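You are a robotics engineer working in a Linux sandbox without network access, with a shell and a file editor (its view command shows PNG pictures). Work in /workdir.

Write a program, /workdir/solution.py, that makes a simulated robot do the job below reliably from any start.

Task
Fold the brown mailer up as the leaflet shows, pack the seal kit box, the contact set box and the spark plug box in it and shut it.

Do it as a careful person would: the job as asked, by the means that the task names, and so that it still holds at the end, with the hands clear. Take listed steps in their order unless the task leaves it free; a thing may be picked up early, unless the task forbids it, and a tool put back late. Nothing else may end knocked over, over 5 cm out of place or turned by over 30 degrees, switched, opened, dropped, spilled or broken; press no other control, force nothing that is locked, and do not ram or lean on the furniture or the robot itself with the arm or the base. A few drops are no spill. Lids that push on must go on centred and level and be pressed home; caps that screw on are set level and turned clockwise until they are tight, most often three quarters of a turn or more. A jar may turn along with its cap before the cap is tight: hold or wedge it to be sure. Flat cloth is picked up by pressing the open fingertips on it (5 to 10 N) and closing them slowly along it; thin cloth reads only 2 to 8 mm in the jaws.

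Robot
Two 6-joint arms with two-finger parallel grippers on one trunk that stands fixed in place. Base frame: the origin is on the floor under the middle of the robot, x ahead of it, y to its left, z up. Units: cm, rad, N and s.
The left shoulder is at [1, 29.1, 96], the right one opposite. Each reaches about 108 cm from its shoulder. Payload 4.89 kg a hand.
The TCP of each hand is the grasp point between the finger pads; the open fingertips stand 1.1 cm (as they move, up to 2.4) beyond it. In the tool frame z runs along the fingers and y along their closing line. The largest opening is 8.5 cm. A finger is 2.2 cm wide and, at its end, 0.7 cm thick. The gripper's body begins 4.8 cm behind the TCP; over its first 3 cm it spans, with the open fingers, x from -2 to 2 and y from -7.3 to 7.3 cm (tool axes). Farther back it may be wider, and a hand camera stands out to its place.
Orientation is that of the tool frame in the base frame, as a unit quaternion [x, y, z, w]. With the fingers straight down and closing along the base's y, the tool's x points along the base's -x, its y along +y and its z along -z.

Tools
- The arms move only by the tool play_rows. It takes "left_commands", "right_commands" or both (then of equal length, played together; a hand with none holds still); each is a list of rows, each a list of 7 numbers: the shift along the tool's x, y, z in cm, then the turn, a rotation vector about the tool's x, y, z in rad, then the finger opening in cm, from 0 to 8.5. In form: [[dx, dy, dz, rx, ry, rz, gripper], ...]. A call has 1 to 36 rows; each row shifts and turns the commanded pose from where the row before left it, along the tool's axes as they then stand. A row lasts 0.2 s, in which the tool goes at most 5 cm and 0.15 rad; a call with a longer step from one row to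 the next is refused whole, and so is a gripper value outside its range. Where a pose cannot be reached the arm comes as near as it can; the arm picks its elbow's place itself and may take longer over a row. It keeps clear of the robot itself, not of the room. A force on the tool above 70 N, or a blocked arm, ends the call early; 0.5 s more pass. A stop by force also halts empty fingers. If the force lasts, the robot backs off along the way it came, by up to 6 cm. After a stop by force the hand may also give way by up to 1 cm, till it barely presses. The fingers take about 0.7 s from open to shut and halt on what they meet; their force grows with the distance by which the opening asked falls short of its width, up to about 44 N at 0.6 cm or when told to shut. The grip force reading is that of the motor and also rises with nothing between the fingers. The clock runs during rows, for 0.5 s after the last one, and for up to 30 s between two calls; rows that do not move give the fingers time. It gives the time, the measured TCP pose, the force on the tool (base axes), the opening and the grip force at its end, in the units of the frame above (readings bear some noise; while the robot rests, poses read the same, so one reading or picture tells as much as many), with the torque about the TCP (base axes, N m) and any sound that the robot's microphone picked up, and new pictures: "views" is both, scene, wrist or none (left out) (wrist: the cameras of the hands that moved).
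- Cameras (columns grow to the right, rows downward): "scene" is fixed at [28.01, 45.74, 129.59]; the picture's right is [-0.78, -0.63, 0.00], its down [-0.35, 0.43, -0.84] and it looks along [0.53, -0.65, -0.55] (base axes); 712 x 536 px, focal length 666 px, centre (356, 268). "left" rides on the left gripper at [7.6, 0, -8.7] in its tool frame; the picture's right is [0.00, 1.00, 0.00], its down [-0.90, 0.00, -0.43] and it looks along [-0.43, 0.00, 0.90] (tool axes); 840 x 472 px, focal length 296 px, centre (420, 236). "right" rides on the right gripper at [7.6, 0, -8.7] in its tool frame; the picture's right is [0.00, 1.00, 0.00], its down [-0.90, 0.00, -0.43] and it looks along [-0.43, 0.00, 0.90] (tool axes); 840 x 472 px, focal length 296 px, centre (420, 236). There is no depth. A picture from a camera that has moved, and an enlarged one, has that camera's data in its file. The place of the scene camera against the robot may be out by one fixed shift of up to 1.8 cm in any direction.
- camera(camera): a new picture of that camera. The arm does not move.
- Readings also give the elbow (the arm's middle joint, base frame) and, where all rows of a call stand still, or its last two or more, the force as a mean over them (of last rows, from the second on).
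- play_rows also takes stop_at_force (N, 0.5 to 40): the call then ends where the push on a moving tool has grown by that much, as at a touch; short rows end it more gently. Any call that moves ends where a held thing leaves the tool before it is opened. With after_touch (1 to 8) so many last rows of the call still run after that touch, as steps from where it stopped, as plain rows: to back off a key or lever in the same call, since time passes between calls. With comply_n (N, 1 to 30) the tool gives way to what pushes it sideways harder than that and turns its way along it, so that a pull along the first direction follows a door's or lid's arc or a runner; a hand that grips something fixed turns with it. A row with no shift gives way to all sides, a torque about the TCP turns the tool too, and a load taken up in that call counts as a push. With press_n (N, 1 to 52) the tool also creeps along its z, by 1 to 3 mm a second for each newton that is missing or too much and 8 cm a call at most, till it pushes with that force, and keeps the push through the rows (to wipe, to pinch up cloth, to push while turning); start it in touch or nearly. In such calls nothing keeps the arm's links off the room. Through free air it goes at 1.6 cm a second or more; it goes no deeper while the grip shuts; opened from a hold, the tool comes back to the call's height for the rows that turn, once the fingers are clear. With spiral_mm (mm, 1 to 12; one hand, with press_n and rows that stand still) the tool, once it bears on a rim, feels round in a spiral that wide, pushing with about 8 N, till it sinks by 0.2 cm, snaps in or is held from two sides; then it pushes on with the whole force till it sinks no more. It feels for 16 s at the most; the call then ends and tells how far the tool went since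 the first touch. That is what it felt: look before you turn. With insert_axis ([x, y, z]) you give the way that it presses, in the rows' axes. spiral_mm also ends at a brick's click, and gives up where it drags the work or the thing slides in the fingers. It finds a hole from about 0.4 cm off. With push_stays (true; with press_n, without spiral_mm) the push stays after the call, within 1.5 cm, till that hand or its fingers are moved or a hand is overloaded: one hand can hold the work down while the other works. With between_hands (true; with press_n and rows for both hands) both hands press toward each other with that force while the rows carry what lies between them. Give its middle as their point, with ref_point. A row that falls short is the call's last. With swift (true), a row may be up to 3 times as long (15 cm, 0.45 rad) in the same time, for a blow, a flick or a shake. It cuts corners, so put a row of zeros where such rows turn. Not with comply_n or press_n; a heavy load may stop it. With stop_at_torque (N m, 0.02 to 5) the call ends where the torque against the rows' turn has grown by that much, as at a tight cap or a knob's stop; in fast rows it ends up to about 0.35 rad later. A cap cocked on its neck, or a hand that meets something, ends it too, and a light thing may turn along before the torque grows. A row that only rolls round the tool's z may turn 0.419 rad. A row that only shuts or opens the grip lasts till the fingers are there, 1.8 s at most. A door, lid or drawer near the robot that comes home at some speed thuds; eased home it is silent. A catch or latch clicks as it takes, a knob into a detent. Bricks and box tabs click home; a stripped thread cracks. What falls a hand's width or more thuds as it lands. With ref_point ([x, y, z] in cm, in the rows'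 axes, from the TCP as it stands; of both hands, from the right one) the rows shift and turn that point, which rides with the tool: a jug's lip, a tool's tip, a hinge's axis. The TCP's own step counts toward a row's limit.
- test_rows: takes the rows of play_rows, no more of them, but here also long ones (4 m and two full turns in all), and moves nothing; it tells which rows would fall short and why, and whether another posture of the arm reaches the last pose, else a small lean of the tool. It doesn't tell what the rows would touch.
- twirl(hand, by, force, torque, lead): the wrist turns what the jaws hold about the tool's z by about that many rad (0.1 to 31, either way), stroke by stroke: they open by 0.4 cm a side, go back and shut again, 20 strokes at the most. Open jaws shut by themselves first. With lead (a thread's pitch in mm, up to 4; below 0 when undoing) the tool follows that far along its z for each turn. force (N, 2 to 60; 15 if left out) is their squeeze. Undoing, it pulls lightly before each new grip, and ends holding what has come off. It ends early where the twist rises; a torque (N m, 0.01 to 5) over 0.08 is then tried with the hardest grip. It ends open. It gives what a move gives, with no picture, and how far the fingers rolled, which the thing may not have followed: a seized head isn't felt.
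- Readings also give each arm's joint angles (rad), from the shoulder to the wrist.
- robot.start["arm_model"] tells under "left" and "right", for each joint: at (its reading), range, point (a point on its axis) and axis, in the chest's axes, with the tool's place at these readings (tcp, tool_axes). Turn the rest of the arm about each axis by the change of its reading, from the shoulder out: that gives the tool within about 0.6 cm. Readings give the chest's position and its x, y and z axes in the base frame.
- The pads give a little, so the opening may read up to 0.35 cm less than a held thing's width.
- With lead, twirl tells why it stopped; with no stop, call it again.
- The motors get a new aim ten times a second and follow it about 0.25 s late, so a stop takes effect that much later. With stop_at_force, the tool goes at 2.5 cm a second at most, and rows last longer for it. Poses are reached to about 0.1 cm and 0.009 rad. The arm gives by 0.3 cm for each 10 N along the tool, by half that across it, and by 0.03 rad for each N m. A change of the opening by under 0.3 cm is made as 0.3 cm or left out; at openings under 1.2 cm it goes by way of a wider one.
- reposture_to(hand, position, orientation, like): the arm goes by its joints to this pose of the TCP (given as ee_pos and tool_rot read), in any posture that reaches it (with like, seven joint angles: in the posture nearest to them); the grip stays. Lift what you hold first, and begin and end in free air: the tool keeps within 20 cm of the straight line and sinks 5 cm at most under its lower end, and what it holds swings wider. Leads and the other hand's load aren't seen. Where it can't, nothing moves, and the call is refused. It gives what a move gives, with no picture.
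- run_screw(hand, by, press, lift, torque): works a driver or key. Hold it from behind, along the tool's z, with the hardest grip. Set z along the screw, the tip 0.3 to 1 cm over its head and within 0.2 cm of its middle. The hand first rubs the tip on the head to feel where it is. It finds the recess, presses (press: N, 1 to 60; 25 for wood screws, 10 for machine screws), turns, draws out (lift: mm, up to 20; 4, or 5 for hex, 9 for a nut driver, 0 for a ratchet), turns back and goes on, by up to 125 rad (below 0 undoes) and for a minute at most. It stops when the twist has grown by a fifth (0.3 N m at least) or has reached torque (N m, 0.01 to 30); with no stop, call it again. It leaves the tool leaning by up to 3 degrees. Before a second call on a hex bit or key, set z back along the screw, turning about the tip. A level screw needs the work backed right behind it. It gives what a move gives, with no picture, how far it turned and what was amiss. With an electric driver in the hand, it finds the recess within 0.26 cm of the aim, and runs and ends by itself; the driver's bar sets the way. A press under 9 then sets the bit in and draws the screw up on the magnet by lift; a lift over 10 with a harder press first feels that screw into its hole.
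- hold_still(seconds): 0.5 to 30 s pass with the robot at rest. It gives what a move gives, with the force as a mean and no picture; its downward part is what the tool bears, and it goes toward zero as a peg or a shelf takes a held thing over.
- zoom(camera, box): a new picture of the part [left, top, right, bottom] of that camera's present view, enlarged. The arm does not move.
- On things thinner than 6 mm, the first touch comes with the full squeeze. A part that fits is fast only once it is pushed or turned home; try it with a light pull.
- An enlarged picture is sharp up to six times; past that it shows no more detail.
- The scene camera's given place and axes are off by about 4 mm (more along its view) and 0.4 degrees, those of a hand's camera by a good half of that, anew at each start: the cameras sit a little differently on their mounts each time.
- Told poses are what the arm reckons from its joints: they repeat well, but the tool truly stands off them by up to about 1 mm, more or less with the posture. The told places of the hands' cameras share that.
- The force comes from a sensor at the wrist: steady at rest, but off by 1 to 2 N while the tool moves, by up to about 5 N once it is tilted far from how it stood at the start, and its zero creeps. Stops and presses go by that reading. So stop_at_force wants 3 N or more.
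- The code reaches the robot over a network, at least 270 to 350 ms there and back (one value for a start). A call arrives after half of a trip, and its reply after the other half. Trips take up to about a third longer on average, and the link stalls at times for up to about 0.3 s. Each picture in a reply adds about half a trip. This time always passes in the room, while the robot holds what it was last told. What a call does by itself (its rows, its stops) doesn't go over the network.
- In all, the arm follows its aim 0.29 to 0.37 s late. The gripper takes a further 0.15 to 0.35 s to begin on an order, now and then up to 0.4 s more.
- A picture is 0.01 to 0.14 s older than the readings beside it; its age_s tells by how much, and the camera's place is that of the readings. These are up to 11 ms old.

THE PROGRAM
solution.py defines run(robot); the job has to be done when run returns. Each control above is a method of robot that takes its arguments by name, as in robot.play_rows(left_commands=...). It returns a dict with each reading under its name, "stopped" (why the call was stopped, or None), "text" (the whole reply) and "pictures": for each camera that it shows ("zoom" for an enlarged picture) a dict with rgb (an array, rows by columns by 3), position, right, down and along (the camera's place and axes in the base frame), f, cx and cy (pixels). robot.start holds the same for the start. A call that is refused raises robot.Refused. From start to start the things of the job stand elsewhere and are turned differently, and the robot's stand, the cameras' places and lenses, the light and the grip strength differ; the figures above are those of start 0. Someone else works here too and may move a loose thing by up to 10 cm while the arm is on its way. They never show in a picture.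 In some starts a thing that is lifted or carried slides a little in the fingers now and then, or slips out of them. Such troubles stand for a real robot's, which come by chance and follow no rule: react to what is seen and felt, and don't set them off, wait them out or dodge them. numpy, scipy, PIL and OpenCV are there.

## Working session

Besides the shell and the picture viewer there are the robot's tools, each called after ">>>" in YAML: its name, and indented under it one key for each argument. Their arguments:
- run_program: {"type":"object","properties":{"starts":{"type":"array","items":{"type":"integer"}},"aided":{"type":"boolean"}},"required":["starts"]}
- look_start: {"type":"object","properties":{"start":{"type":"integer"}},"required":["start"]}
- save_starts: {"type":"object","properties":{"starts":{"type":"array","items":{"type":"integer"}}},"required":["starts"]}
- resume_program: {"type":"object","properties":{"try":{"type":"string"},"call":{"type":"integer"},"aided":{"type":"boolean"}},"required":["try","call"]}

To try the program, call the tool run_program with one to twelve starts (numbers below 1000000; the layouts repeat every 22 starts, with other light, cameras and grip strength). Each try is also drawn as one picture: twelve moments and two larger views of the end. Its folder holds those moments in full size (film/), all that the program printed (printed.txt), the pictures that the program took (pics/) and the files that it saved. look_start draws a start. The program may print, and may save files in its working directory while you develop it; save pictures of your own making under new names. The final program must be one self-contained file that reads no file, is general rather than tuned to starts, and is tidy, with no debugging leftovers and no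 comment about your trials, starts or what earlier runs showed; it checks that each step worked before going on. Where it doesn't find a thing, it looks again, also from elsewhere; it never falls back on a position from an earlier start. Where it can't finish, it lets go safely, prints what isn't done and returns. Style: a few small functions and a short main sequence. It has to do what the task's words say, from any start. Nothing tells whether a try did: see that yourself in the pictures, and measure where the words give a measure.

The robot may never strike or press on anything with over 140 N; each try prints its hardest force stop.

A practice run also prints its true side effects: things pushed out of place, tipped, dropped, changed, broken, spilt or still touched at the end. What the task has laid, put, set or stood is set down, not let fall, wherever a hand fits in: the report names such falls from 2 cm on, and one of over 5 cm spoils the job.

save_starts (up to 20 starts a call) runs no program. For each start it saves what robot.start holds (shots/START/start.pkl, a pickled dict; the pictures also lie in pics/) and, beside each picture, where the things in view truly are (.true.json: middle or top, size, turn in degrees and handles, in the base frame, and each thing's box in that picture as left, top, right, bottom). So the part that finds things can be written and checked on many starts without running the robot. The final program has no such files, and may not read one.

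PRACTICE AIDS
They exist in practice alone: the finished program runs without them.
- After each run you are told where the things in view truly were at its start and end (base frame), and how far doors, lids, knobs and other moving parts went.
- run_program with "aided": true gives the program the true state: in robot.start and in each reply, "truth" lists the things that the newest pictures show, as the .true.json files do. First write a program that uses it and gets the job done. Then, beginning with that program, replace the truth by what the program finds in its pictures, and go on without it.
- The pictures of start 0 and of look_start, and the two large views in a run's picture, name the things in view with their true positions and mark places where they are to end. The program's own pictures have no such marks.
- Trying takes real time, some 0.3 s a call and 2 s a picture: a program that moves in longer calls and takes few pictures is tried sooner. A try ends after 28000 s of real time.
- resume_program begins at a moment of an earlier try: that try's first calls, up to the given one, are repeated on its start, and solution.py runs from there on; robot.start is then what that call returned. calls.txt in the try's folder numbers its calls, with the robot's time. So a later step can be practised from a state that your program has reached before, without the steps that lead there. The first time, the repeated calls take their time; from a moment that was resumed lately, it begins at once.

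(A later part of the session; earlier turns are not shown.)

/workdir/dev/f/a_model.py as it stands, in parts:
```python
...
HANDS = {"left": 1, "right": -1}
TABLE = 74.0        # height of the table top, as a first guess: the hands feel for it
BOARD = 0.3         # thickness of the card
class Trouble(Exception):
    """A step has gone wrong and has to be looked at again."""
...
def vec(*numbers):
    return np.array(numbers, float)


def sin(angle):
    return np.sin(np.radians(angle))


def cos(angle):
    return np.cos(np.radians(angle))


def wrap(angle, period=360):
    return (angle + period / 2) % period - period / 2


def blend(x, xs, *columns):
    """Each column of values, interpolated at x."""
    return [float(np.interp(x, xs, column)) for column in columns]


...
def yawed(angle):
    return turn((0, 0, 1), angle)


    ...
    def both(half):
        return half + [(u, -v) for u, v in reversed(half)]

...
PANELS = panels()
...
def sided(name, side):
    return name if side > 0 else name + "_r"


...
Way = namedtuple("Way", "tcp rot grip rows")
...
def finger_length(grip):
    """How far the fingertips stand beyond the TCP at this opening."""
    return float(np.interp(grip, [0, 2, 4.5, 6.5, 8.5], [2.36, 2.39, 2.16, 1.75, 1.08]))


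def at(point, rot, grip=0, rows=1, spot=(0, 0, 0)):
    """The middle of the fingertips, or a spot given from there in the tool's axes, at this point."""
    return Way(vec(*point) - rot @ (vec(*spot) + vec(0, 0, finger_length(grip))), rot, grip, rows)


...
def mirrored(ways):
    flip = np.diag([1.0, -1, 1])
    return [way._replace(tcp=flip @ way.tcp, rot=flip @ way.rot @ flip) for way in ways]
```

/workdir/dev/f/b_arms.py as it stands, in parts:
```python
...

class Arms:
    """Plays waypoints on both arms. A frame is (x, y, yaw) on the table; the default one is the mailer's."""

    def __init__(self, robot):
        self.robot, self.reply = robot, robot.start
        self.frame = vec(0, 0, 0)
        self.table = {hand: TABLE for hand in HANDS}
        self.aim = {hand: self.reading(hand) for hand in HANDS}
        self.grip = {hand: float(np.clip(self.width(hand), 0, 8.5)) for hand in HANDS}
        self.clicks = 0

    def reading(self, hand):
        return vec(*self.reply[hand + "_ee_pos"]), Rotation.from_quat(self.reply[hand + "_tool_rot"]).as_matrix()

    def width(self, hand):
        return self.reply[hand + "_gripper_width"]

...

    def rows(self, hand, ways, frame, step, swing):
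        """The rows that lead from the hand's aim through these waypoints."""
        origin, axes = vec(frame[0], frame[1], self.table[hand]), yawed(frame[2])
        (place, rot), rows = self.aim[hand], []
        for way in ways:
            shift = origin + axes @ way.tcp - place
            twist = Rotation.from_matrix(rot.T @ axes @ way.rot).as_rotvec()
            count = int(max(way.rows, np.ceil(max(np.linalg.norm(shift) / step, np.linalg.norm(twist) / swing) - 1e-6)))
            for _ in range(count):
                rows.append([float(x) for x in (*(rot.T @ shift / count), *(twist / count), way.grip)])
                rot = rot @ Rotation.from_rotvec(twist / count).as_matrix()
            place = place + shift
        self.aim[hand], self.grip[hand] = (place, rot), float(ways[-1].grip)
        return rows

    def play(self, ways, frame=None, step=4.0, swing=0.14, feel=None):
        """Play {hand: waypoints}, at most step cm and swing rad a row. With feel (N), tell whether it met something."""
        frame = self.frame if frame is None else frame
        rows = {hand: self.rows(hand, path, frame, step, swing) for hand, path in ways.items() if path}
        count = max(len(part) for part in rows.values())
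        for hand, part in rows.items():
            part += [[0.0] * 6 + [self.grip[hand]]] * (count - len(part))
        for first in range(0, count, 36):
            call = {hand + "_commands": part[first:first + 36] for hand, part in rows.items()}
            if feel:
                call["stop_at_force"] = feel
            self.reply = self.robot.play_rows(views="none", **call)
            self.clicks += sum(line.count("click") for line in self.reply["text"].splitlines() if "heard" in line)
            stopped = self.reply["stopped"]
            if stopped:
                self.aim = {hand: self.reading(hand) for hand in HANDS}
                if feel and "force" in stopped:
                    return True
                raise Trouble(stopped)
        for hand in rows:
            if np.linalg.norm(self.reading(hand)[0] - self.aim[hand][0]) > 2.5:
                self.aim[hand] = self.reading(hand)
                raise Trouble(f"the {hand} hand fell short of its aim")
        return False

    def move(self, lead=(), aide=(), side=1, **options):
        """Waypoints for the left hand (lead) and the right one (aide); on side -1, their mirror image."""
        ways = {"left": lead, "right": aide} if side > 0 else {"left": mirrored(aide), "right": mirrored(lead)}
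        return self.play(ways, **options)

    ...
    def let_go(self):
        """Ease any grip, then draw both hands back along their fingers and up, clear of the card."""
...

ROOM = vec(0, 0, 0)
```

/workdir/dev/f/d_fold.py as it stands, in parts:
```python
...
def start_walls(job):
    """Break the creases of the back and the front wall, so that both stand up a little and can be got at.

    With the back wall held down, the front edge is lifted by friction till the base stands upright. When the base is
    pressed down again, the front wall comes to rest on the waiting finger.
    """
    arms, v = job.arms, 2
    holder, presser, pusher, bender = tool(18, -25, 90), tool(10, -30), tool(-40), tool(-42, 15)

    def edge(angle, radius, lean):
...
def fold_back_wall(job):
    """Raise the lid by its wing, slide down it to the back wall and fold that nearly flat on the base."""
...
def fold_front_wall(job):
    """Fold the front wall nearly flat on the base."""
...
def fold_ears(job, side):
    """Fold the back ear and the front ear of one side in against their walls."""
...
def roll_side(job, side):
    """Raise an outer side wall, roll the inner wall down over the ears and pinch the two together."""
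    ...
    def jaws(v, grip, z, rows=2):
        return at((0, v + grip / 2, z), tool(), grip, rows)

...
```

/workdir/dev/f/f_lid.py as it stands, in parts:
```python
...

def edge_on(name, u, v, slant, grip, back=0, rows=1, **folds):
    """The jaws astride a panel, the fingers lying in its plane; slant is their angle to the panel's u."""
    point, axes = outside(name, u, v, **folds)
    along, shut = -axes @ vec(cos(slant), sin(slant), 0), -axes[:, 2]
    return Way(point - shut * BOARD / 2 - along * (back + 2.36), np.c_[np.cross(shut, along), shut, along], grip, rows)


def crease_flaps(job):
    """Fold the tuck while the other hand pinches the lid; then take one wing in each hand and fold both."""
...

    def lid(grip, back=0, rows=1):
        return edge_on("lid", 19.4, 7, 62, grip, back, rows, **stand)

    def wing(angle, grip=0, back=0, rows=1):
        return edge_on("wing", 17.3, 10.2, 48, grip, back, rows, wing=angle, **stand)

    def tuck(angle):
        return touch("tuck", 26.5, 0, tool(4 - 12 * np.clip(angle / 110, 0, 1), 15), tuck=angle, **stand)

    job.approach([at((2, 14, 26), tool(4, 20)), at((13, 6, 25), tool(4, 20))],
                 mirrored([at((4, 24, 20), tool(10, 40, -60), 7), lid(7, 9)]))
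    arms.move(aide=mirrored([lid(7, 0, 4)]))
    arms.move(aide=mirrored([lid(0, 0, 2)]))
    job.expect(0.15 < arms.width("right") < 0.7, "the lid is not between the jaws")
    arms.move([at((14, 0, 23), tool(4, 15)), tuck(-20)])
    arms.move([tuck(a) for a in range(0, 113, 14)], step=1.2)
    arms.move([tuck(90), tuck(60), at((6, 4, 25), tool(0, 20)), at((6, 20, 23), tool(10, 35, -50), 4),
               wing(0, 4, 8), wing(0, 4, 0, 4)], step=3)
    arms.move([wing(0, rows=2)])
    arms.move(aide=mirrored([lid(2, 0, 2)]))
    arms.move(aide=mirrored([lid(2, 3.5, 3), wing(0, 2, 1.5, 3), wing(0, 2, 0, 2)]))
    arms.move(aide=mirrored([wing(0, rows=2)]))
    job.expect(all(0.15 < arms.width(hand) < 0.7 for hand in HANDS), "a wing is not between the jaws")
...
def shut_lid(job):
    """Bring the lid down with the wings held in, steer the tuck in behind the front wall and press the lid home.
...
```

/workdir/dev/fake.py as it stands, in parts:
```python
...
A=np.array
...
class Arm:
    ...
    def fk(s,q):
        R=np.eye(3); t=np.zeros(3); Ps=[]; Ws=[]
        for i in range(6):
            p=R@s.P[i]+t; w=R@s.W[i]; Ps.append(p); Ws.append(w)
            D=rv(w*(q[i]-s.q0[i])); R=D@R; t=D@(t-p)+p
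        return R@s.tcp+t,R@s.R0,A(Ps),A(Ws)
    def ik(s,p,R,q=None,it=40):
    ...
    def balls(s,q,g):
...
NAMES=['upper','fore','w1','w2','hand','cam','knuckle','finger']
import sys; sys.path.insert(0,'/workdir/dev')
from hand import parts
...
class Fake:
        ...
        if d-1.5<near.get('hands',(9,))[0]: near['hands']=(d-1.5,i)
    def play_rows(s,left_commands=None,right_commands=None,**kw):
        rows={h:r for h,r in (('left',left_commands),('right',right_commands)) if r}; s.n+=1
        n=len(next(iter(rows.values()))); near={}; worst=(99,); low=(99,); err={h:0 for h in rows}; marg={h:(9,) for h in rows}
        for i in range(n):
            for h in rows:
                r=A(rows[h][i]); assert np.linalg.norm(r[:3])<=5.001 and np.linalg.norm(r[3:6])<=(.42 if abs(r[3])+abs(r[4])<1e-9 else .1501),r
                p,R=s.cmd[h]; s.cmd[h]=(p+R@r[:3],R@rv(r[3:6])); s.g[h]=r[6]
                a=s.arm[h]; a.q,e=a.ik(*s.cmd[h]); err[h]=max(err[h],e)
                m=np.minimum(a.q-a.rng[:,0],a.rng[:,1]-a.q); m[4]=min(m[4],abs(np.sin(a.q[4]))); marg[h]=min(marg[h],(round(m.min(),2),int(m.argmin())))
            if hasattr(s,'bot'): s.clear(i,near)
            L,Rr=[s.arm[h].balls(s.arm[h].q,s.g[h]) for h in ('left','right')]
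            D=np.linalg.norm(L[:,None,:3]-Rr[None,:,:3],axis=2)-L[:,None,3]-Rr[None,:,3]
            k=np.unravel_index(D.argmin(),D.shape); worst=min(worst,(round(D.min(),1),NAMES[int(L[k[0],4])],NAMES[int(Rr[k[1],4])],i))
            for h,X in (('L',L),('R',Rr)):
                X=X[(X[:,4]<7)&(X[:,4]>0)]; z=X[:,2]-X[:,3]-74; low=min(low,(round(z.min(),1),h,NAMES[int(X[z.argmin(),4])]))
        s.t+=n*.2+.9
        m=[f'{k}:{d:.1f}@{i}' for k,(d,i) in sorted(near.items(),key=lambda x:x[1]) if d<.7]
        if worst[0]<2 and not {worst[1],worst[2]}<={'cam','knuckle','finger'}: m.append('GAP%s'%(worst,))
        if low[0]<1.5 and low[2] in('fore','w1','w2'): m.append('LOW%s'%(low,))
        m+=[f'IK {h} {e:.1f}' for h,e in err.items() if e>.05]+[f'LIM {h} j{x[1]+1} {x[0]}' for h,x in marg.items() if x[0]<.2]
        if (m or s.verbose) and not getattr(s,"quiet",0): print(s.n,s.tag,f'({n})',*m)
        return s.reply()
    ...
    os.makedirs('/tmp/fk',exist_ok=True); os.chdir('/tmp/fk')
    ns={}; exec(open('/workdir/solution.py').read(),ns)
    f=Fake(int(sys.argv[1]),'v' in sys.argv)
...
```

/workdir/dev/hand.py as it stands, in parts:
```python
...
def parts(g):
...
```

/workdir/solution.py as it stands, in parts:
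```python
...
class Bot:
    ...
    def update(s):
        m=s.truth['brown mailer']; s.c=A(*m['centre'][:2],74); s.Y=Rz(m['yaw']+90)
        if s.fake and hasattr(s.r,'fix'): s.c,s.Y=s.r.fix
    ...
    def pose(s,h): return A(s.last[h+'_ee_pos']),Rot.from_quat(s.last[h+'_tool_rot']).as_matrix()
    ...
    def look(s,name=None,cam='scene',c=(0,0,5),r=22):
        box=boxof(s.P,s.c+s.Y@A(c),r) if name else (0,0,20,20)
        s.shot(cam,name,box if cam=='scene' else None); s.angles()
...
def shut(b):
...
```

```bash
cd /workdir/dev/f && python3 - <<'E'
s=open('b_arms.py').read()
s=s.replace('''    def rows(self, hand, ways''','''    def catch_up(self):
        """Where a free hand rests away from its aim, as after a stop, take its reading as the aim."""
        for hand, (place, rot) in self.aim.items():
            seen_place, seen_rot = self.reading(hand)
            moved = np.linalg.norm(seen_place - place) > 0.13
            turned = Rotation.from_matrix(rot.T @ seen_rot).magnitude() > 0.015
            self.aim[hand] = (seen_place if moved else place, seen_rot if turned else rot)

    def rows(self, hand, ways''')
s=s.replace('''                self.aim = {hand: self.reading(hand) for hand in HANDS}
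                if feel''','''                self.catch_up()
                if feel''')
s=s.replace('''\n\nROOM = vec(0, 0, 0)\n''','\n')
s=s.replace('class Arms:','ROOM = vec(0, 0, 0)\n\n\nclass Arms:')
open('b_arms.py','w').write(s)
E
cat > e_pack.py <<'E'
# ---------------------------------------------------------------- the small boxes

SHOULDER = {"left": vec(6, 42), "right": vec(6, -42)}
REACH = 88.5        # how far from the shoulder an upright hand works with ease
FOREARM = 26.6      # from the wrist to the fingertips


def distance(hand, point):
    return float(np.linalg.norm(point[:2] - SHOULDER[hand]))


def nearest_hand(point):
    return min(HANDS, key=lambda hand: distance(hand, point))


def grip_plan(box, hand):
    """How to take a box: its width across the jaws, the hand's heading and its leans along and across the box."""
    out = box.pose[:2] - SHOULDER[hand]
    bearing = np.degrees(np.arctan2(out[1], out[0]))
    need = np.degrees(np.arcsin(np.clip((distance(hand, box.pose) - REACH) / FOREARM, 0, 1)))
    plans = []
    for width, yaw in ((box.size[1], box.pose[2]), (box.size[0], box.pose[2] + 90)):
        skew = wrap(yaw - bearing, 180)
        across = np.clip(need * sin(skew), -7, 7)
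        along = (need - across * sin(skew)) / max(cos(skew), 0.2)
        if width < 6.5:
            plans.append((max(along, 30), width, bearing + skew, min(along, 36), across))
    return min(plans)[1:]


def pick(job, name):
    """Grip a box and lift it off. Returns the hand, its hold in the box's frame and the box as it lies across the jaws."""
    arms, box = job.arms, job.find(name)
    hand = nearest_hand(box.pose)
    for _ in range(4):
        width, heading, along, across = grip_plan(box, hand)
        frame, opening = vec(*box.pose[:2], heading), min(width + 2.4, 8.5)
        hold = at((0, 0, box.floor + 0.55 + 1.07 * sin(along)), tool(-along, across), width - 0.2, 2)
        arms.play({hand: [raised(hold, 13, opening), raised(hold, 9, opening)]}, frame)
        planned, box = box, job.find(name, hand)
        if np.linalg.norm(box.pose[:2] - planned.pose[:2]) < 1.5 and box.size == planned.size:
            break
    width, heading, along, across = grip_plan(box, hand)
    frame = vec(*box.pose[:2], heading)
    hold = hold._replace(tcp=at((0, 0, box.floor + 0.55 + 1.07 * sin(along)), tool(-along, across), width).tcp,
                         rot=tool(-along, across), grip=width - 0.2)
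    arms.play({hand: [raised(hold, 3.5, opening)]}, frame)
    job.expect(not arms.play({hand: [raised(hold, 0, opening)]}, frame, feel=8), f"a finger met the {name}")
    arms.play({hand: [hold]}, frame)
    job.expect(arms.reply[hand + "_gripper_force"] > 5, f"the {name} is not between the jaws")
    arms.play({hand: [raised(hold, 3.5)]}, frame, step=2)
    return hand, at((0, 0, 0.55 + 1.07 * sin(along)), tool(-along), width - 0.2), box


def raised(way, height, grip=None, u=0, v=0):
    return way._replace(tcp=way.tcp + vec(u, v, height), grip=way.grip if grip is None else grip)


def set_down(arms, hand, hold, frame, play):
    """Lower a held box till it stands, and open the jaws by so much."""
    arms.play({hand: [raised(hold, 1.2)._replace(rows=3)]}, frame, step=3)
    arms.play({hand: [raised(hold, -0.3)]}, frame, step=0.3, feel=4)
    place, rot = arms.aim[hand]
    here = Way(place - vec(0, 0, arms.table[hand]), rot, min(hold.grip + 0.2 + play, 8.5), 2)
    arms.play({hand: [here]}, ROOM)
    arms.play({hand: [raised(here, 3.2)._replace(rows=3)]}, ROOM)


def outline(box, margin=0.0):
    """Points round a box's foot, in the room."""
    half = np.array(box.size[:2]) / 2 + margin
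    points = np.array([(a * half[0], b * half[1]) for a in (-1, 0, 1) for b in (-1, 0, 1)])
    return to_room(box.pose, points)


def to_room(frame, points):
    return np.asarray(points, float) @ yawed(frame[2])[:2, :2].T + frame[:2]


def to_frame(frame, points):
    return (np.asarray(points, float) - frame[:2]) @ yawed(frame[2])[:2, :2]


def in_the_way(points, start, goal):
    """Whether any of these points is where the blank passes from start to goal, or where the hands work there."""
    u, v = to_frame(goal, points).T
    if np.any((np.abs(u) < 6) & (np.abs(v) < 41) | (u < 24) & (np.abs(v) < 21) | (u < 8) & (np.abs(v) < 27)):
        return True
    for frame in route(start, goal):
        u, v = to_frame(frame, points).T
        if np.any((np.abs(u) < 7.5) & (np.abs(v) < 24) | (u > -14) & (u < 29.5) & (np.abs(v) < np.where(u < 11, 19, 15))):
            return True
    return False


def free_spot(job, name, hand, goal):
    """The nearest place in easy reach where a box is out of the way and the open hand has room round it."""
    box, others = job.boxes[name], [b.pose[:2] for other, b in job.boxes.items() if other != name]
    spots = [vec(x, y, 0) for x in np.arange(job.edge + 8, goal[0] + 24, 1.5) for y in np.arange(-46, 46.1, 1.5)]
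    for spot in sorted(spots, key=lambda spot: np.linalg.norm(spot[:2] - box.pose[:2])):
        if (distance(hand, spot) < REACH - 2 and nearest_hand(spot) == hand
                and all(np.linalg.norm(spot[:2] - other) > 10.5 for other in others)
                and not in_the_way(to_room(spot, 5.2 * np.c_[cos(np.arange(8) * 45), sin(np.arange(8) * 45)]),
                                   job.arms.frame, goal)):
            return spot
    raise Trouble(f"no free place for the {name}")


def put_aside(job, name, goal):
    """Set a box down where it is in easy reach and out of the way."""
    box = job.find(name)
    spot = free_spot(job, name, nearest_hand(box.pose), goal)
    hand, hold, box = pick(job, name)
    job.arms.play({hand: [raised(hold, 3.5)]}, spot, step=3)
    set_down(job.arms, hand, hold, spot, 1.6)
    job.boxes[name] = box._replace(pose=spot)


def too_far(box):
    return distance(nearest_hand(box.pose), box.pose) > REACH + 2.5


def pack(job, name):
    """Set a box down in the mailer, where the hand has room, and push it over to its place."""
    arms, (_, _, put, final) = job.arms, BOXES[name]
    if too_far(job.find(name)):
        put_aside(job, name, arms.frame)
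        job.look()
    hand, hold, box = pick(job, name)
    hold = raised(hold, BOARD, u=0.4, v=put)
    clear = 12.5 + hold.grip / 2 + 3
    start = to_frame(arms.frame, box.pose[:2])
    if abs(start[1]) > clear:
        arms.play({hand: [raised(hold, 3.5, u=start[0] / 3, v=np.sign(start[1]) * clear - put)]}, step=3)
    place, rot = arms.aim[hand]
    arms.play({hand: [Way(vec(*place[:2], hold.tcp[2] + 7), rot, hold.grip, 2)]}, ROOM, step=3)
    for _ in range(3):
        arms.play({hand: [raised(hold, 7)]}, step=3)
        if job.in_place([hand]):
            break
        job.look()
    set_down(arms, hand, hold, arms.frame, 0.6)
    if final != put:
        push, half = np.sign(final - put), hold.grip / 2
        first, last = put - push * (half + 1.7), final - push * (half + 0.9)
        arms.play({hand: [at((0.4, first, 4), tool(), rows=6), at((0.4, first, 0.9), tool(), rows=3),
                          at((0.4, last, 0.9), tool(), rows=6), at((0.4, last - push, 1.5), tool(), rows=2)]})
    arms.play({hand: [at((0, put / 2, 10), tool(), arms.grip[hand]), at((-1, 0, 15), tool(), 6)]})
    job.find(name, hand)


# ---------------------------------------------------------------- laying the blank out

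PIVOT = vec(4, 0)       # the point about which the blank sweeps the smallest circle
BACK_NOOK, FRONT_NOOK, TUCK_NOOK = (5.8, 14.75), (-5.8, 14.75), (22.4, 8.3)


def route(start, goal, count=12):
    """The blank's poses on its way: first it is shifted, then it is turned."""
    first, last = to_room(start, PIVOT), to_room(goal, PIVOT)
    stations = [(first + (last - first) * part, start[2]) for part in np.linspace(0, 1, 5)]
    stations += [(last, yaw) for yaw in np.linspace(start[2], goal[2], count + 1)[1:]]
    return [vec(*(pivot - to_room(vec(0, 0, yaw), PIVOT)), yaw) for pivot, yaw in stations]


def work_place(job):
    """Where the blank is to lie: square to the robot, where both arms can lean their hands all round it."""
    x = max(62, job.edge + 8.4)
    if 10.2 < x - job.edge < 14:       # keep the lifting finger off the table's very edge
        x = job.edge + (10.2 if x - job.edge < 12 else 14)

    def bother(goal):
        crowd = sum(in_the_way(outline(box), job.arms.frame, goal) for box in job.boxes.values())
        return crowd, abs(goal[1] - job.arms.frame[1])

    return min((vec(x, y, 0) for y in (-4, -2, 0, 2, 4)), key=bother)


def nook_plan(job, goal):
    """Two opposite inner corners of the outline by which the fingertips can take the blank toward the goal."""
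    start, plans = job.arms.frame, []
    for limit in (60, 40, 25):
        yaw = start[2] - np.clip(wrap(start[2]), -limit, limit)
        frames = route(start, vec(*(to_room(goal, PIVOT) - to_room(vec(0, 0, yaw), PIVOT)), yaw), 6)
        for corner in (BACK_NOOK, TUCK_NOOK):
            for side in (1, -1):
                nooks = [vec(*corner) * (1, side), vec(*FRONT_NOOK) * (1, -side)]
                nooks.sort(key=lambda nook: -to_room(start, nook)[1])
                left, right = (np.array([to_room(frame, nook) for frame in frames]) for nook in nooks)
                reach = max(distance(hand, p) for hand, path in zip(HANDS, (left, right)) for p in path)
                slack = min((left - right)[:, 1].min() - 14, REACH + 1 - reach,
                            min(left[:, 0].min(), right[:, 0].min()) - job.edge - 2.5)
                plans.append((slack > 0, limit if slack > 0 else 0, corner == BACK_NOOK and slack > 0, slack, nooks, frames))
    return max(plans, key=lambda plan: plan[:4])[4:]


def slide_blank(job, goal):
    """Stand a fingertip in each of two inner corners of the blank and slide it over the table."""
    arms = job.arms
    nooks, frames = nook_plan(job, goal)
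    spin = -180 * np.round((frames[0][2] + frames[-1][2]) / 360)

    def pin(nook, frame, play=0.12, z=-0.03, rows=1):
        spot = to_room(frame, nook + np.sign(nook) * vec(1.07 + play, 0.62 + play))
        return at((*spot, z), tool(0, 0, frame[2] + spin), rows=rows)

    def pins(*stations):
        return {hand: [pin(nook, *station) for station in stations] for hand, nook in zip(HANDS, nooks)}

    arms.play(pins((frames[0], 1.3, 12), (frames[0], 1.3, 5)), ROOM)
    job.expect(job.in_place(HANDS), "the mailer has been moved")
    arms.play(pins((frames[0], 1.3, 0.8), (frames[0], 1.3, -0.03, 3), (frames[0], 0.12, -0.03, 4)), ROOM)
    arms.play(pins(*[(frame,) for frame in frames[1:]]), ROOM, step=1.2, swing=0.06)
    arms.play(pins((frames[-1], 0.7, 0.05, 2), (frames[-1], 0.9, 10)), ROOM)
    arms.frame = frames[-1]


def feel_table(job):
    """Touch the blank with each hand, to learn the table's height as that hand reckons it."""
    arms, middle = job.arms, to_room(job.arms.frame, PIVOT - (3, 0))
    frame = vec(*middle, 0)
    arms.both([at((0, 13, 10), tool())], frame=frame)
    for hand, side in HANDS.items():
        arms.play({hand: [at((0, 6 * side, 2.5), tool())]}, frame)
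        job.expect(arms.play({hand: [at((0, 6 * side, -3), tool())]}, frame, step=0.25, feel=4), "no table under the hand")
        arms.table[hand] = arms.reading(hand)[0][2] - finger_length(0) - BOARD
        arms.play({hand: [at((0, 6 * side, 3), tool(), rows=2), at((0, 13 * side, 10), tool())]}, frame)


E
cat > c_vision.py <<'E'
# ---------------------------------------------------------------- seeing

# name: (size, hue range, where it is set down in the mailer, where it is pushed to)
BOXES = {"seal kit box": ((6.0, 4.5, 1.8), (40, 85), -2.4, -5.15),
         "contact set box": ((5.8, 4.0, 1.8), (98, 125), 2.6, 5.4),
         "spark plug box": ((8.8, 2.4, 2.2), (17, 32), 0.25, 0.25)}
Box = namedtuple("Box", "pose size floor")


E
cat > g_main.py <<'E'
# ---------------------------------------------------------------- the job

VIEW = at((-3, 22, 25), tool())


class Job:
    """The arms, and what is known of the things on the table."""

    def __init__(self, robot):
        self.robot, self.arms = robot, Arms(robot)
        self.folds = {name: 0.0 for name in PANELS}
        self.boxes, self.edge, self.pictures = {}, None, {}

    @staticmethod
    def expect(condition, trouble):
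        if not condition:
            raise Trouble(trouble)

    def picture(self, hand):
        return self.robot.camera(camera=hand)["pictures"][hand]

    def approach(self, lead, aide, side=1):
        self.arms.move(lead, aide, side)
        self.expect(self.in_place(HANDS), "the mailer has been moved")

    def park(self, frame=None):
        arms = self.arms
        frame = vec(*arms.frame[:2], 0) if frame is None else frame
        ways = {}
        for hand, side in HANDS.items():
            view, = [VIEW] if side > 0 else mirrored([VIEW])
            holding = arms.reply[hand + "_gripper_force"] > 5 and arms.width(hand) > 1.5
            ways[hand] = [view._replace(grip=arms.grip[hand] if holding else 0, rows=4)]
        arms.play(ways, frame, step=4.8)
        arms.catch_up()


def attempt(job, what, action, done, tries=3):
    for _ in range(tries):
        if done():
            return
        try:
            action()
        except Trouble as trouble:
            print(f"{what}: {trouble}")
            job.arms.let_go()
        job.look()
    job.expect(done(), what)


def folded(job, least, *names):
    return lambda: all(job.folds[name] >= least for name in names)


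def lay_out(job):
    attempt(job, "feel the table", lambda: feel_table(job), lambda: TABLE not in job.arms.table.values())
    goal = work_place(job)
    for name in BOXES:
        attempt(job, f"move the {name} out of the way", lambda: put_aside(job, name, goal),
                lambda: not in_the_way(outline(job.find(name)), job.arms.frame, goal) and not too_far(job.find(name)))
    attempt(job, "lay the blank out", lambda: slide_blank(job, goal),
            lambda: np.all(np.abs(wrap(job.arms.frame - goal)) < (0.8, 1.5, 2)), 6)
    job.calibrate()


def fold_up(job):
    attempt(job, "crease the walls", lambda: start_walls(job), folded(job, 22, "front", "back"))
    attempt(job, "fold the back wall", lambda: fold_back_wall(job), folded(job, 62, "back"))
    attempt(job, "fold the front wall", lambda: fold_front_wall(job), folded(job, 62, "front"))
    for hand, side in HANDS.items():
        attempt(job, f"fold the {hand} ears in", lambda: fold_ears(job, side),
                folded(job, 60, sided("front_ear", side), sided("back_ear", side)))
    for hand, side in HANDS.items():
        attempt(job, f"roll the {hand} wall", lambda: roll_side(job, side), folded(job, 70, sided("outer", side), sided("inner", side)))


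def packed(job, name):
    u, v = to_frame(job.arms.frame, outline(job.boxes[name])).T
    return np.all((u > -5.1) & (u < 5.6) & (np.abs(v) < 8.4))


def fill_and_shut(job):
    for name in BOXES:
        attempt(job, f"pack the {name}", lambda: pack(job, name), lambda: packed(job, name), 5)
    attempt(job, "fold the wings and the tuck", lambda: crease_flaps(job), folded(job, 28, "wing", "wing_r", "tuck"))
    attempt(job, "shut the lid", lambda: shut_lid(job), folded(job, 83, "lid"))


def run(robot):
    job = Job(robot)
    try:
        job.survey()
        lay_out(job)
        fold_up(job)
        fill_and_shut(job)
        print("The mailer is folded, packed and shut.")
    except (Trouble, robot.Refused) as trouble:
        print(f"Not done, from this step on: {trouble}")
        job.arms.let_go()
E
cat > z_log.py <<'E'


# ======== dev: logging
import pickle, sys, time, traceback
LOG = open('log.txt', 'w')
def log(*a):
    print(*[str(np.round(x, 2).tolist()).replace(' ', '') if isinstance(x, np.ndarray) else (round(x, 2) if isinstance(x, float) else x) for x in a], file=LOG, flush=True)
TN = {'front wall': 'front', 'back wall': 'back', 'lid': 'lid', 'tuck flap': 'tuck'}
for _a, _b in (('left', ''), ('right', '_r')):
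    for _k, _v in {'front ear': 'front_ear', 'back ear': 'back_ear', 'lid wing': 'wing', 'outer wall': 'outer', 'wall top': 'top', 'inner wall': 'inner'}.items(): TN[_a + ' ' + _k] = _v + _b
def where():
    f = sys._getframe(2)
    while f and f.f_code.co_name in ('play', 'move', 'both', 'approach', 'picture', 'in_place', '<dictcomp>', '<listcomp>', '<genexpr>', 'camera', 'play_rows', 'park', 'look', 'find'): last = f; f = f.f_back
    return f'{f.f_code.co_name}:{f.f_lineno - f.f_code.co_firstlineno}' if f else '?'
class Spy:
    def __init__(s, robot):
        s.r = robot; s.start = robot.start; s.Refused = robot.Refused; s.n = 0; s.job = None; s.truth = {}; s.fresh = set(); s.take(robot.start); s.fake = type(robot).__name__ == 'Fake'
    def take(s, r):
        for t in r.get('truth', []): k = t['name'].replace('brown mailer ', ''); s.truth[k] = t; s.fresh.add(k)
    def play_rows(s, **k):
        w = where()
        if s.fake: s.r.tag = w; s.r.job = s.job
        r = s.r.play_rows(**k); s.n += 1; a = s.job.arms; out = []; Y = yawed(a.frame[2])
        for h in HANDS:
            out.append(h[0].upper()); g = r[h + '_gripper_width']
            if h + '_commands' in k:
                p = vec(*r[h + '_ee_pos']) + Rotation.from_quat(r[h + '_tool_rot']).as_matrix()[:, 2] * finger_length(g)
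                out.append((Y.T @ (p - vec(*a.frame[:2], 74))).round(1))
            out.append('F' + str((Y.T @ vec(*r[h + '_wrist_force'])).round().astype(int).tolist()).replace(' ', ''))
            if g > .1: out.append('g%.2f/%.0f' % (g, r[h + '_gripper_force']))
        extra = [l[:150] for l in r['text'].split('\n') if 'heard' in l or 'short' in l]
        log(s.n, w, 't%.0f' % r['t'], *out, (r['stopped'] or '')[:110], *extra)
        return r
    def camera(s, **k):
        w = where(); r = s.r.camera(**k); s.n += 1; s.take(r)
        if not s.fake:
            a = s.job.arms; c = k['camera']
            P = dict(r['pictures'][c]); P['png'] = cv2.imencode('.png', P.pop('rgb'))[1]
            P.update(where=w, n=s.n, hand=c, truth=dict(s.truth), now=[t['name'] for t in r.get('truth', [])], frame=a.frame.copy(), folds=dict(s.job.folds), table=dict(a.table),
                     tool=(r.get(c + '_ee_pos') or a.reply.get(c + '_ee_pos'), r.get(c + '_tool_rot') or a.reply.get(c + '_tool_rot')))
            pickle.dump(P, open('p%03d.pkl' % s.n, 'wb'))
        return r
    def zoom(s, **k):
        r = s.r.zoom(**k); s.n += 1; s.take(r); return r
    def __getattr__(s, k): return getattr(s.r, k)
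    def state(s):
        m = s.truth.get('brown mailer')
        return (vec(*m['centre'][:2], wrap(m['yaw'] + 90)) if m else None), {TN[k]: t['now'] for k, t in s.truth.items() if 'now' in t}
def brief(f): return ' '.join('%s=%.0f' % (k.replace('_ear', 'E').replace('_r', 'R'), a) for k, a in f.items() if abs(a) > 1.5)
_init = Job.__init__
def _init2(self, robot): _init(self, robot); robot.job = self
Job.__init__ = _init2
_print = print
def print(*a, **k):
    if 'file' not in k: log('PRINT', *a)
    _print(*a, **k)
_run = run
def run(robot):
    try: _run(Spy(robot))
    except Exception: log(traceback.format_exc()); raise
E
cat > z_truth.py <<'E'


# ======== dev: truth in place of vision
EDGES = [57,57,47,47,57,62,57,52,52,57,57,57,57,52,57,42,42,47,52,52,46,52]
MAILERS = [(67.4,-10.3),(66.4,4.2),(60,.1),(60.2,12.8),(70.9,.5),(73.5,4.7),(74.7,1.3),(69.5,6),(65.1,5),(75.5,4.8),(75.7,-7.6),(77.8,-3),(74.2,-10.7),(64.5,8.5),(78.4,17.2),(57.5,-.3),(55.6,2.8),(61.1,11.3),(69.5,13.8),(69.6,-10.5),(76.6,0),(66.4,9)]
def _boxes(self):
    for name in BOXES:
        t = self.robot.truth.get(name)
        if t and not (self.robot.fake and name in self.boxes): self.boxes[name] = Box(vec(*t['centre'][:2], t['yaw']), BOXES[name][0], round(t['centre'][2] - 74 - BOXES[name][0][2] / 2, 1))
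def _look(self, frame=None):
    self.park(frame); self.robot.fresh = set()
    self.pictures = {h: self.picture(h) for h in HANDS}
    if self.robot.fake and self.edge: return
    self.robot.zoom(camera='scene', box=[0, 0, 20, 20])
    f, folds = self.robot.state(); self.arms.frame = f; self.folds.update(folds); _boxes(self)
    log('   ', f, brief({k: a for k, a in folds.items()}), 'stale:', *[v for k, v in TN.items() if k not in self.robot.fresh])
def _survey(self):
    _look(self, vec(66, 0, 0))
    self.edge = EDGES[int(np.argmin([np.hypot(*(self.arms.frame[:2] - m)) for m in MAILERS]))]
def _find(self, name, hand=None):
    if hand: self.picture(hand); _boxes(self); log('   ', name, self.boxes[name].pose)
    return self.boxes[name]
def _in_place(self, hands):
    for h in hands: self.picture(h)
    if self.robot.fake: return True
    f, _ = self.robot.state()
    return np.abs(wrap(f - self.arms.frame))[:2].max() < .6
def _calibrate(self):
    for way in (at((4, 25, 25), tool(0, 0, -75)), at((12, 21, 25), tool(0, 0, -150))):
        self.arms.both([way], step=4.8)
        for h in HANDS: self.picture(h)
    self.arms.both([at((4, 25, 25), tool(0, 0, -75)), VIEW], step=4.8)
Job.look, Job.survey, Job.find, Job.in_place, Job.calibrate = _look, _survey, _find, _in_place, _calibrate
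E
cd ..; cat > fk2.py <<'E'
"""offline kinematic check of the f/ program: python3 fk2.py START [v]   env X,Y"""
import sys,os,numpy as np
sys.path.insert(0,'/workdir/dev')
import fake
from fake import A,Rot
from hand import parts
from scipy.spatial import cKDTree
class Fake(fake.Fake):
    low=[]; job=None; far=0
    def reply(s):
        r=super().reply()
        for h in s.arm: r[h+'_gripper_force']=20 if 1.5<s.g[h]<4.45 and 'pick' in s.tag else 0; r[h+'_gripper_width']=max(s.g[h],.3) if 'crease' in s.tag else s.g[h]
        return r
    def clear(s,i,near):
        W={}; f=s.job.arms.frame; Y=ns['yawed'](f[2])
        for h,a in s.arm.items():
            p,R=a.fk(a.q)[:2]; W[h]=np.concatenate(list(parts(s.g[h]).values()))@R.T+p
            X=(W[h]-[f[0],f[1],74])@Y
            if s.tag.split(':')[0] not in('pick','set_down','put_aside','pack','slide_blank','feel_table'):
                s.low.append(X[X[:,2]<2.8][::5,:2])
            B=a.balls(a.q,s.g[h]); s.far=max(s.far,(B[:,0]+B[:,3]-np.maximum(B[:,2]-74,0)*.2).max())
            P=parts(s.g[h])
            for nm in('cam','link','body'):
                d=(P[nm]@R.T+p)[:,2].min()-74
                if d<near.get(h[0]+nm+'-table',(9,))[0]: near[h[0]+nm+'-table']=(d-.5,i)
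        d=cKDTree(W['left'][::2]).query(W['right'][::2],distance_upper_bound=4)[0].min()
        if d-1.5<near.get('hands',(9,))[0]: near['hands']=(d-1.5,i)
    def play_rows(s,**k):
        s.bot=1; r=super().play_rows(**k)
        if 'stop_at_force' in k and 'feel_table' in s.tag:
            h='left' if 'left_commands' in k else 'right'; p,R=s.cmd[h]; s.cmd[h]=(A([p[0],p[1],76.67]),R); s.arm[h].q=s.arm[h].ik(*s.cmd[h])[0]
            r=s.reply(); r['stopped']='force'
        return r
os.makedirs('/tmp/fk',exist_ok=True); os.chdir('/tmp/fk')
ns={}; exec(open('/workdir/solution.py').read(),ns)
def attempt(job,what,action,done,tries=3):
    if what.startswith(('move','lay','feel')):
        for i in range(tries):
            if done(): break
            if f.verbose or what[:4]=='move' or i: print('  -',what)
            action(); job.look()
        else: print('NOT DONE',what)
    elif 'ONLY' not in os.environ or what.startswith('pack'):
        action(); job.look()
        if 'front wall' in what: job.folds.update(lid=-15)
        if 'roll the left' in what: job.folds.update(outer=90)
        if what.startswith('pack'): job.boxes[what[9:]]=job.boxes[what[9:]]._replace(pose=job.arms.frame)
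ns['attempt']=attempt
if 'X' in os.environ: ns['work_place']=lambda job:A([float(os.environ['X']),float(os.environ.get('Y',0)),0])
for n in sys.argv[1].split(','):
    f=Fake(int(n),'v' in sys.argv); print('== start',n); ns['run'](f)
    print('t %.0f calls %d far %.0f'%(f.t,f.n,f.far),f.job.arms.frame.round(1),[b.pose.round().tolist() for b in f.job.boxes.values()] if 'v' in sys.argv else '')
if 'LOW' in os.environ:
    P=np.concatenate(f.low)
    for u in range(-20,30,3):
        m=(P[:,0]>=u)&(P[:,0]<u+3)
        if m.any(): print('u',u,'v %.0f..%.0f'%(P[m,1].min(),P[m,1].max()))
E
cat > mkf.sh <<'E'
#!/bin/sh
cd /workdir/dev/f; cat a_model.py b_arms.py c_vision.py d_fold.py e_pack.py f_lid.py g_main.py "$@" > /workdir/solution.py
E
chmod +x mkf.sh; ./mkf.sh z_log.py z_truth.py; time LOW=1 python3 fk2.py 1
```

```text
== start 1
7 feel_table:7 (22) llink-table:0.5@20
10 feel_table:7 (22) rlink-table:0.5@20
  - move the contact set box out of the way
61 fold_back_wall:11 (22) LIM left j6 0.15
64 fold_back_wall:12 (6) rcam-table:-0.1@5 rlink-table:0.4@5 LIM left j6 0.18
65 fold_back_wall:13 (35) rcam-table:-0.1@0 rlink-table:0.4@0
66 fold_back_wall:16 (17) rcam-table:-0.1@0 rlink-table:0.4@0
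67 fold_back_wall:17 (13) rcam-table:-0.1@0 rlink-table:0.4@0
68 fold_back_wall:18 (25) rcam-table:-0.1@0 rlink-table:0.4@0 LIM left j6 0.12
112 roll_side:21 (23) lcam-table:0.7@17
130 roll_side:21 (23) rcam-table:0.7@17Traceback (most recent call last):
  File "/workdir/dev/fk2.py", line 51, in <module>
    f=Fake(int(n),'v' in sys.argv); print('== start',n); ns['run'](f)
                                                         ~~~~~~~~~^^^
  File "<string>", line 912, in run
  File "<string>", line 849, in run
  File "<string>", line 839, in fill_and_shut
  File "/workdir/dev/fk2.py", line 44, in attempt
    action(); job.look()
    ~~~~~~^^
  File "<string>", line 839, in <lambda>
  File "<string>", line 692, in crease_flaps
  File "<string>", line 683, in lid
TypeError: edge_on() got multiple values for argument 'back'

real	0m9.033s
user	0m7.964s
sys	0m0.626s
```

```bash
cd /workdir/dev; python3 - <<'E'
s=open('f/f_lid.py').read()
s=s.replace("grip, back=0, rows=1, **folds","grip, short=0, rows=1, **folds").replace("(back + 2.36)","(short + 2.36)").replace("def lid(grip, back=0","def lid(grip, short=0").replace("grip, back, rows","grip, short, rows").replace("grip=0, back=0","grip=0, short=0")
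open('f/f_lid.py','w').write(s)
s=open('fk2.py').read()
s=s.replace("p,R=a.fk(a.q)[:2]; W[h]","p,R=a.fk(a.q)[:2]; p=p+[0,0,max(0,74-(parts(s.g[h])['tip']@R.T+p)[:,2].min())]; W[h]")
open('fk2.py','w').write(s)
E
./mkf.sh z_log.py z_truth.py; LOW=1 python3 fk2.py 1; for xy in "62 -4" "62 4" "70.4 -4" "70.4 4"; do set -- $xy; echo "#### $xy"; X=$1 Y=$2 python3 fk2.py 1 | grep -v "  - "; done
```

```text
== start 1
  - move the contact set box out of the way
61 fold_back_wall:11 (22) LIM left j6 0.15
64 fold_back_wall:12 (6) LIM left j6 0.18
68 fold_back_wall:18 (25) LIM left j6 0.12
The mailer is folded, packed and shut.
t 434 calls 235 far 96 [65.4  4.   0. ] 
u -20 v -9..-8
u -17 v -9..6
u -14 v -11..11
u -11 v -14..14
u -8 v -14..14
u -5 v -29..29
u -2 v -40..40
u 1 v -39..40
u 4 v -15..15
u 7 v -23..24
u 10 v -23..23
u 19 v 10..11
u 22 v 10..12
#### 62 -4
== start 1
229 shut_lid:27 (21) LIM right j6 0.17
The mailer is folded, packed and shut.
t 435 calls 235 far 95 [62. -4.  0.] 
#### 62 4
== start 1
61 fold_back_wall:11 (22) LIM left j6 0.15
64 fold_back_wall:12 (6) LIM left j6 0.17
68 fold_back_wall:18 (25) LIM left j6 0.11
227 shut_lid:24 (20) LIM left j6 0.17
The mailer is folded, packed and shut.
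t 434 calls 235 far 95 [62.  4.  0.] 
#### 70.4 -4
== start 1
208 crease_flaps:18 (4) IK left 4.3 LIM left j3 0.0
The mailer is folded, packed and shut.
t 436 calls 235 far 101 [70.4 -4.   0. ] 
#### 70.4 4
== start 1
61 fold_back_wall:11 (22) LIM left j6 0.16
64 fold_back_wall:12 (6) LIM left j6 0.19
68 fold_back_wall:18 (25) LIM left j6 0.12
The mailer is folded, packed and shut.
t 435 calls 235 far 101 [70.4  4.   0. ] 
```

```bash
cd /workdir/dev; ONLY=1 python3 fk2.py 0,2,3,4,5,6,7,8,9,10,11,12,13,14,15,16,17,18,19,20,21 2>&1 | sed 's/ out of the way//; s/  - move the/ mv/' | tr '\n' ';' | sed 's/== /\n/g'
```

```text
start 0; mv seal kit box; mv spark plug box;The mailer is folded, packed and shut.;t 166 calls 117 far 93 [65.4 -4.   0. ] ;
start 2; mv seal kit box;The mailer is folded, packed and shut.;t 145 calls 103 far 90 [62.  0.  0.] ;
start 3; mv seal kit box; mv contact set box;The mailer is folded, packed and shut.;t 169 calls 117 far 93 [62.  4.  0.] ;
start 4; mv contact set box;The mailer is folded, packed and shut.;t 146 calls 103 far 101 [65.4  0.   0. ] ;
start 5; mv seal kit box; mv contact set box;The mailer is folded, packed and shut.;t 166 calls 117 far 94 [70.4  4.   0. ] ;
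start 6; mv seal kit box; mv contact set box;The mailer is folded, packed and shut.;t 164 calls 117 far 98 [65.4  2.   0. ] ;
start 7; mv contact set box; mv spark plug box;The mailer is folded, packed and shut.;t 168 calls 117 far 95 [62.  4.  0.] ;
start 8; mv contact set box;The mailer is folded, packed and shut.;t 145 calls 103 far 101 [62.  4.  0.] ;
start 9; mv seal kit box;The mailer is folded, packed and shut.;t 149 calls 103 far 98 [65.4  2.   0. ] ;
start 10; mv seal kit box; mv spark plug box;The mailer is folded, packed and shut.;t 167 calls 117 far 99 [65.4 -4.   0. ] ;
start 11; mv seal kit box; mv spark plug box;The mailer is folded, packed and shut.;t 162 calls 117 far 90 [65.4 -2.   0. ] ;
start 12;The mailer is folded, packed and shut.;t 127 calls 89 far 95 [65.4 -4.   0. ] ;
start 13; mv contact set box;Not done, from this step on: the contact set box is not between the jaws;t 34 calls 21 far 101 [64.5  8.5 26. ] ;
start 14; mv seal kit box; mv spark plug box;The mailer is folded, packed and shut.;t 166 calls 117 far 96 [65.4  4.   0. ] ;
start 15; mv seal kit box;The mailer is folded, packed and shut.;t 145 calls 103 far 90 [62.  4.  0.] ;
start 16; mv seal kit box; mv spark plug box;The mailer is folded, packed and shut.;t 166 calls 117 far 89 [62.  2.  0.] ;
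start 17; mv seal kit box; mv contact set box;The mailer is folded, packed and shut.;t 168 calls 117 far 85 [62.  4.  0.] ;
start 18; mv contact set box; mv spark plug box;The mailer is folded, packed and shut.;t 165 calls 117 far 101 [62.  4.  0.] ;
start 19; mv seal kit box;Not done, from this step on: no free place for the seal kit box;t 27 calls 16 far 75 [ 69.6 -10.5 -30. ] ;
start 20; mv seal kit box;  - lay the blank out;  - lay the blank out;The mailer is folded, packed and shut.;t 181 calls 121 far 86 [62.  4.  0.] ;
start 21;The mailer is folded, packed and shut.;t 132 calls 89 far 99 [62.  4.  0.] ;
```

```bash
cd /workdir/dev; python3 - <<'E'
s=open('f/e_pack.py').read()
s=s.replace("if np.any((np.abs(u) < 6) & (np.abs(v) < 41) | (u < 24) & (np.abs(v) < 21) | (u < 8) & (np.abs(v) < 27)):","if np.any((np.abs(u) < 5) & (np.abs(v) < 41) | (u < 14) & (np.abs(v) < 25)):")
s=s.replace("np.arange(job.edge + 8, goal[0] + 24, 1.5)","np.arange(job.edge + 8, 93, 1.5)")
s=s.replace('''        if (distance(hand, spot) < REACH - 2 and nearest_hand(spot) == hand
                and all(np.linalg.norm(spot[:2] - other) > 10.5 for other in others)
                and not in_the_way(to_room(spot, 5.2 * np.c_[cos(np.arange(8) * 45), sin(np.arange(8) * 45)]),
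                                   job.arms.frame, goal)):''','''        if (distance(hand, spot) < REACH - 2 and nearest_hand(spot) == hand
                and all(np.linalg.norm(spot[:2] - other) > 10 for other in others)
                and not in_the_way(to_room(spot, ring * (max(box.size) / 2 + 1.5)), job.arms.frame, goal)
                and job.bare(to_room(spot, np.r_[ring * 3, ring * 6.5]))):''')
s=s.replace('''    for spot in sorted(spots''','''    ring = np.c_[cos(np.arange(12) * 30), sin(np.arange(12) * 30)]
    for spot in sorted(spots''')
open('f/e_pack.py','w').write(s)
s=open('f/f_lid.py').read()
s=s.replace("tool(4 - 12 * np.clip(angle / 110, 0, 1), 15)","tool(*blend(angle, [0, 110], [-2, -8]), 15)").replace("at((2, 14, 26), tool(4, 20)), at((13, 6, 25), tool(4, 20))","at((2, 14, 26), tool(0, 20)), at((13, 6, 25), tool(-4, 20))").replace("at((14, 0, 23), tool(4, 15))","at((13.5, 0, 23), tool(-4, 15))")
open('f/f_lid.py','w').write(s)
s=open('f/z_truth.py').read()
s+='''def _bare(self, pts):
    return np.all((pts[:, 0] < np.where(pts[:, 1] < -30, 100, max(92, self.edge + 44))) & (np.abs(pts[:, 1]) < 53)) and not any(np.linalg.norm(pts - b.pose[:2], axis=1).min() < 2.5 for b in self.boxes.values())
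Job.bare = _bare
'''
open('f/z_truth.py','w').write(s)
s=open('fk2.py').read().replace("1.5<s.g[h]<4.45","1.5<s.g[h]<5.9")
open('fk2.py','w').write(s)
E
./mkf.sh z_log.py z_truth.py;  X=70.4 Y=-4 python3 fk2.py 1 | grep -v "  - ";  ONLY=1 python3 fk2.py 0,2,3,4,5,6,7,8,9,10,11,12,13,14,15,16,17,18,19,20,21 2>&1 | sed 's/ out of the way//; s/  - move the/ mv/; s/The mailer.*/ok/' | tr '\n' ';' | sed 's/== /\n/g'
```

```text
== start 1
The mailer is folded, packed and shut.
t 435 calls 235 far 101 [70.4 -4.   0. ] 

start 0; mv seal kit box;ok;t 147 calls 103 far 93 [65.4 -4.   0. ] ;
start 2; mv seal kit box;ok;t 144 calls 103 far 90 [62.  0.  0.] ;
start 3; mv seal kit box; mv contact set box;ok;t 168 calls 117 far 93 [62.  4.  0.] ;
start 4; mv contact set box;ok;t 146 calls 103 far 101 [65.4  2.   0. ] ;
start 5; mv contact set box;ok;t 148 calls 103 far 94 [70.4  4.   0. ] ;
start 6; mv seal kit box; mv contact set box;ok;t 163 calls 117 far 98 [65.4  2.   0. ] ;
start 7; mv contact set box; mv spark plug box;ok;t 168 calls 117 far 95 [62.  4.  0.] ;
start 8; mv contact set box;ok;t 145 calls 103 far 101 [62.  4.  0.] ;
start 9; mv seal kit box;ok;t 148 calls 103 far 98 [65.4  4.   0. ] ;
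start 10; mv seal kit box; mv spark plug box;ok;t 167 calls 117 far 99 [65.4 -4.   0. ] ;
start 11; mv seal kit box; mv spark plug box;ok;t 163 calls 117 far 90 [65.4 -4.   0. ] ;
start 12;ok;t 127 calls 89 far 95 [65.4 -4.   0. ] ;
start 13; mv contact set box;ok;t 148 calls 103 far 101 [62.  4.  0.] ;
start 14; mv seal kit box; mv spark plug box;ok;t 166 calls 117 far 96 [65.4  4.   0. ] ;
start 15;ok;t 127 calls 89 far 90 [62.  2.  0.] ;
start 16; mv seal kit box; mv spark plug box;ok;t 167 calls 117 far 89 [62.  2.  0.] ;
start 17; mv seal kit box; mv contact set box;ok;t 168 calls 117 far 83 [62.  4.  0.] ;
start 18; mv contact set box; mv spark plug box;ok;t 165 calls 117 far 101 [62.  4.  0.] ;
start 19; mv seal kit box;ok;t 146 calls 103 far 81 [62. -4.  0.] ;
start 20; mv seal kit box;  - lay the blank out;  - lay the blank out;ok;t 182 calls 121 far 86 [62.  4.  0.] ;
start 21; mv seal kit box;ok;t 150 calls 103 far 99 [62.  4.  0.] ;
```

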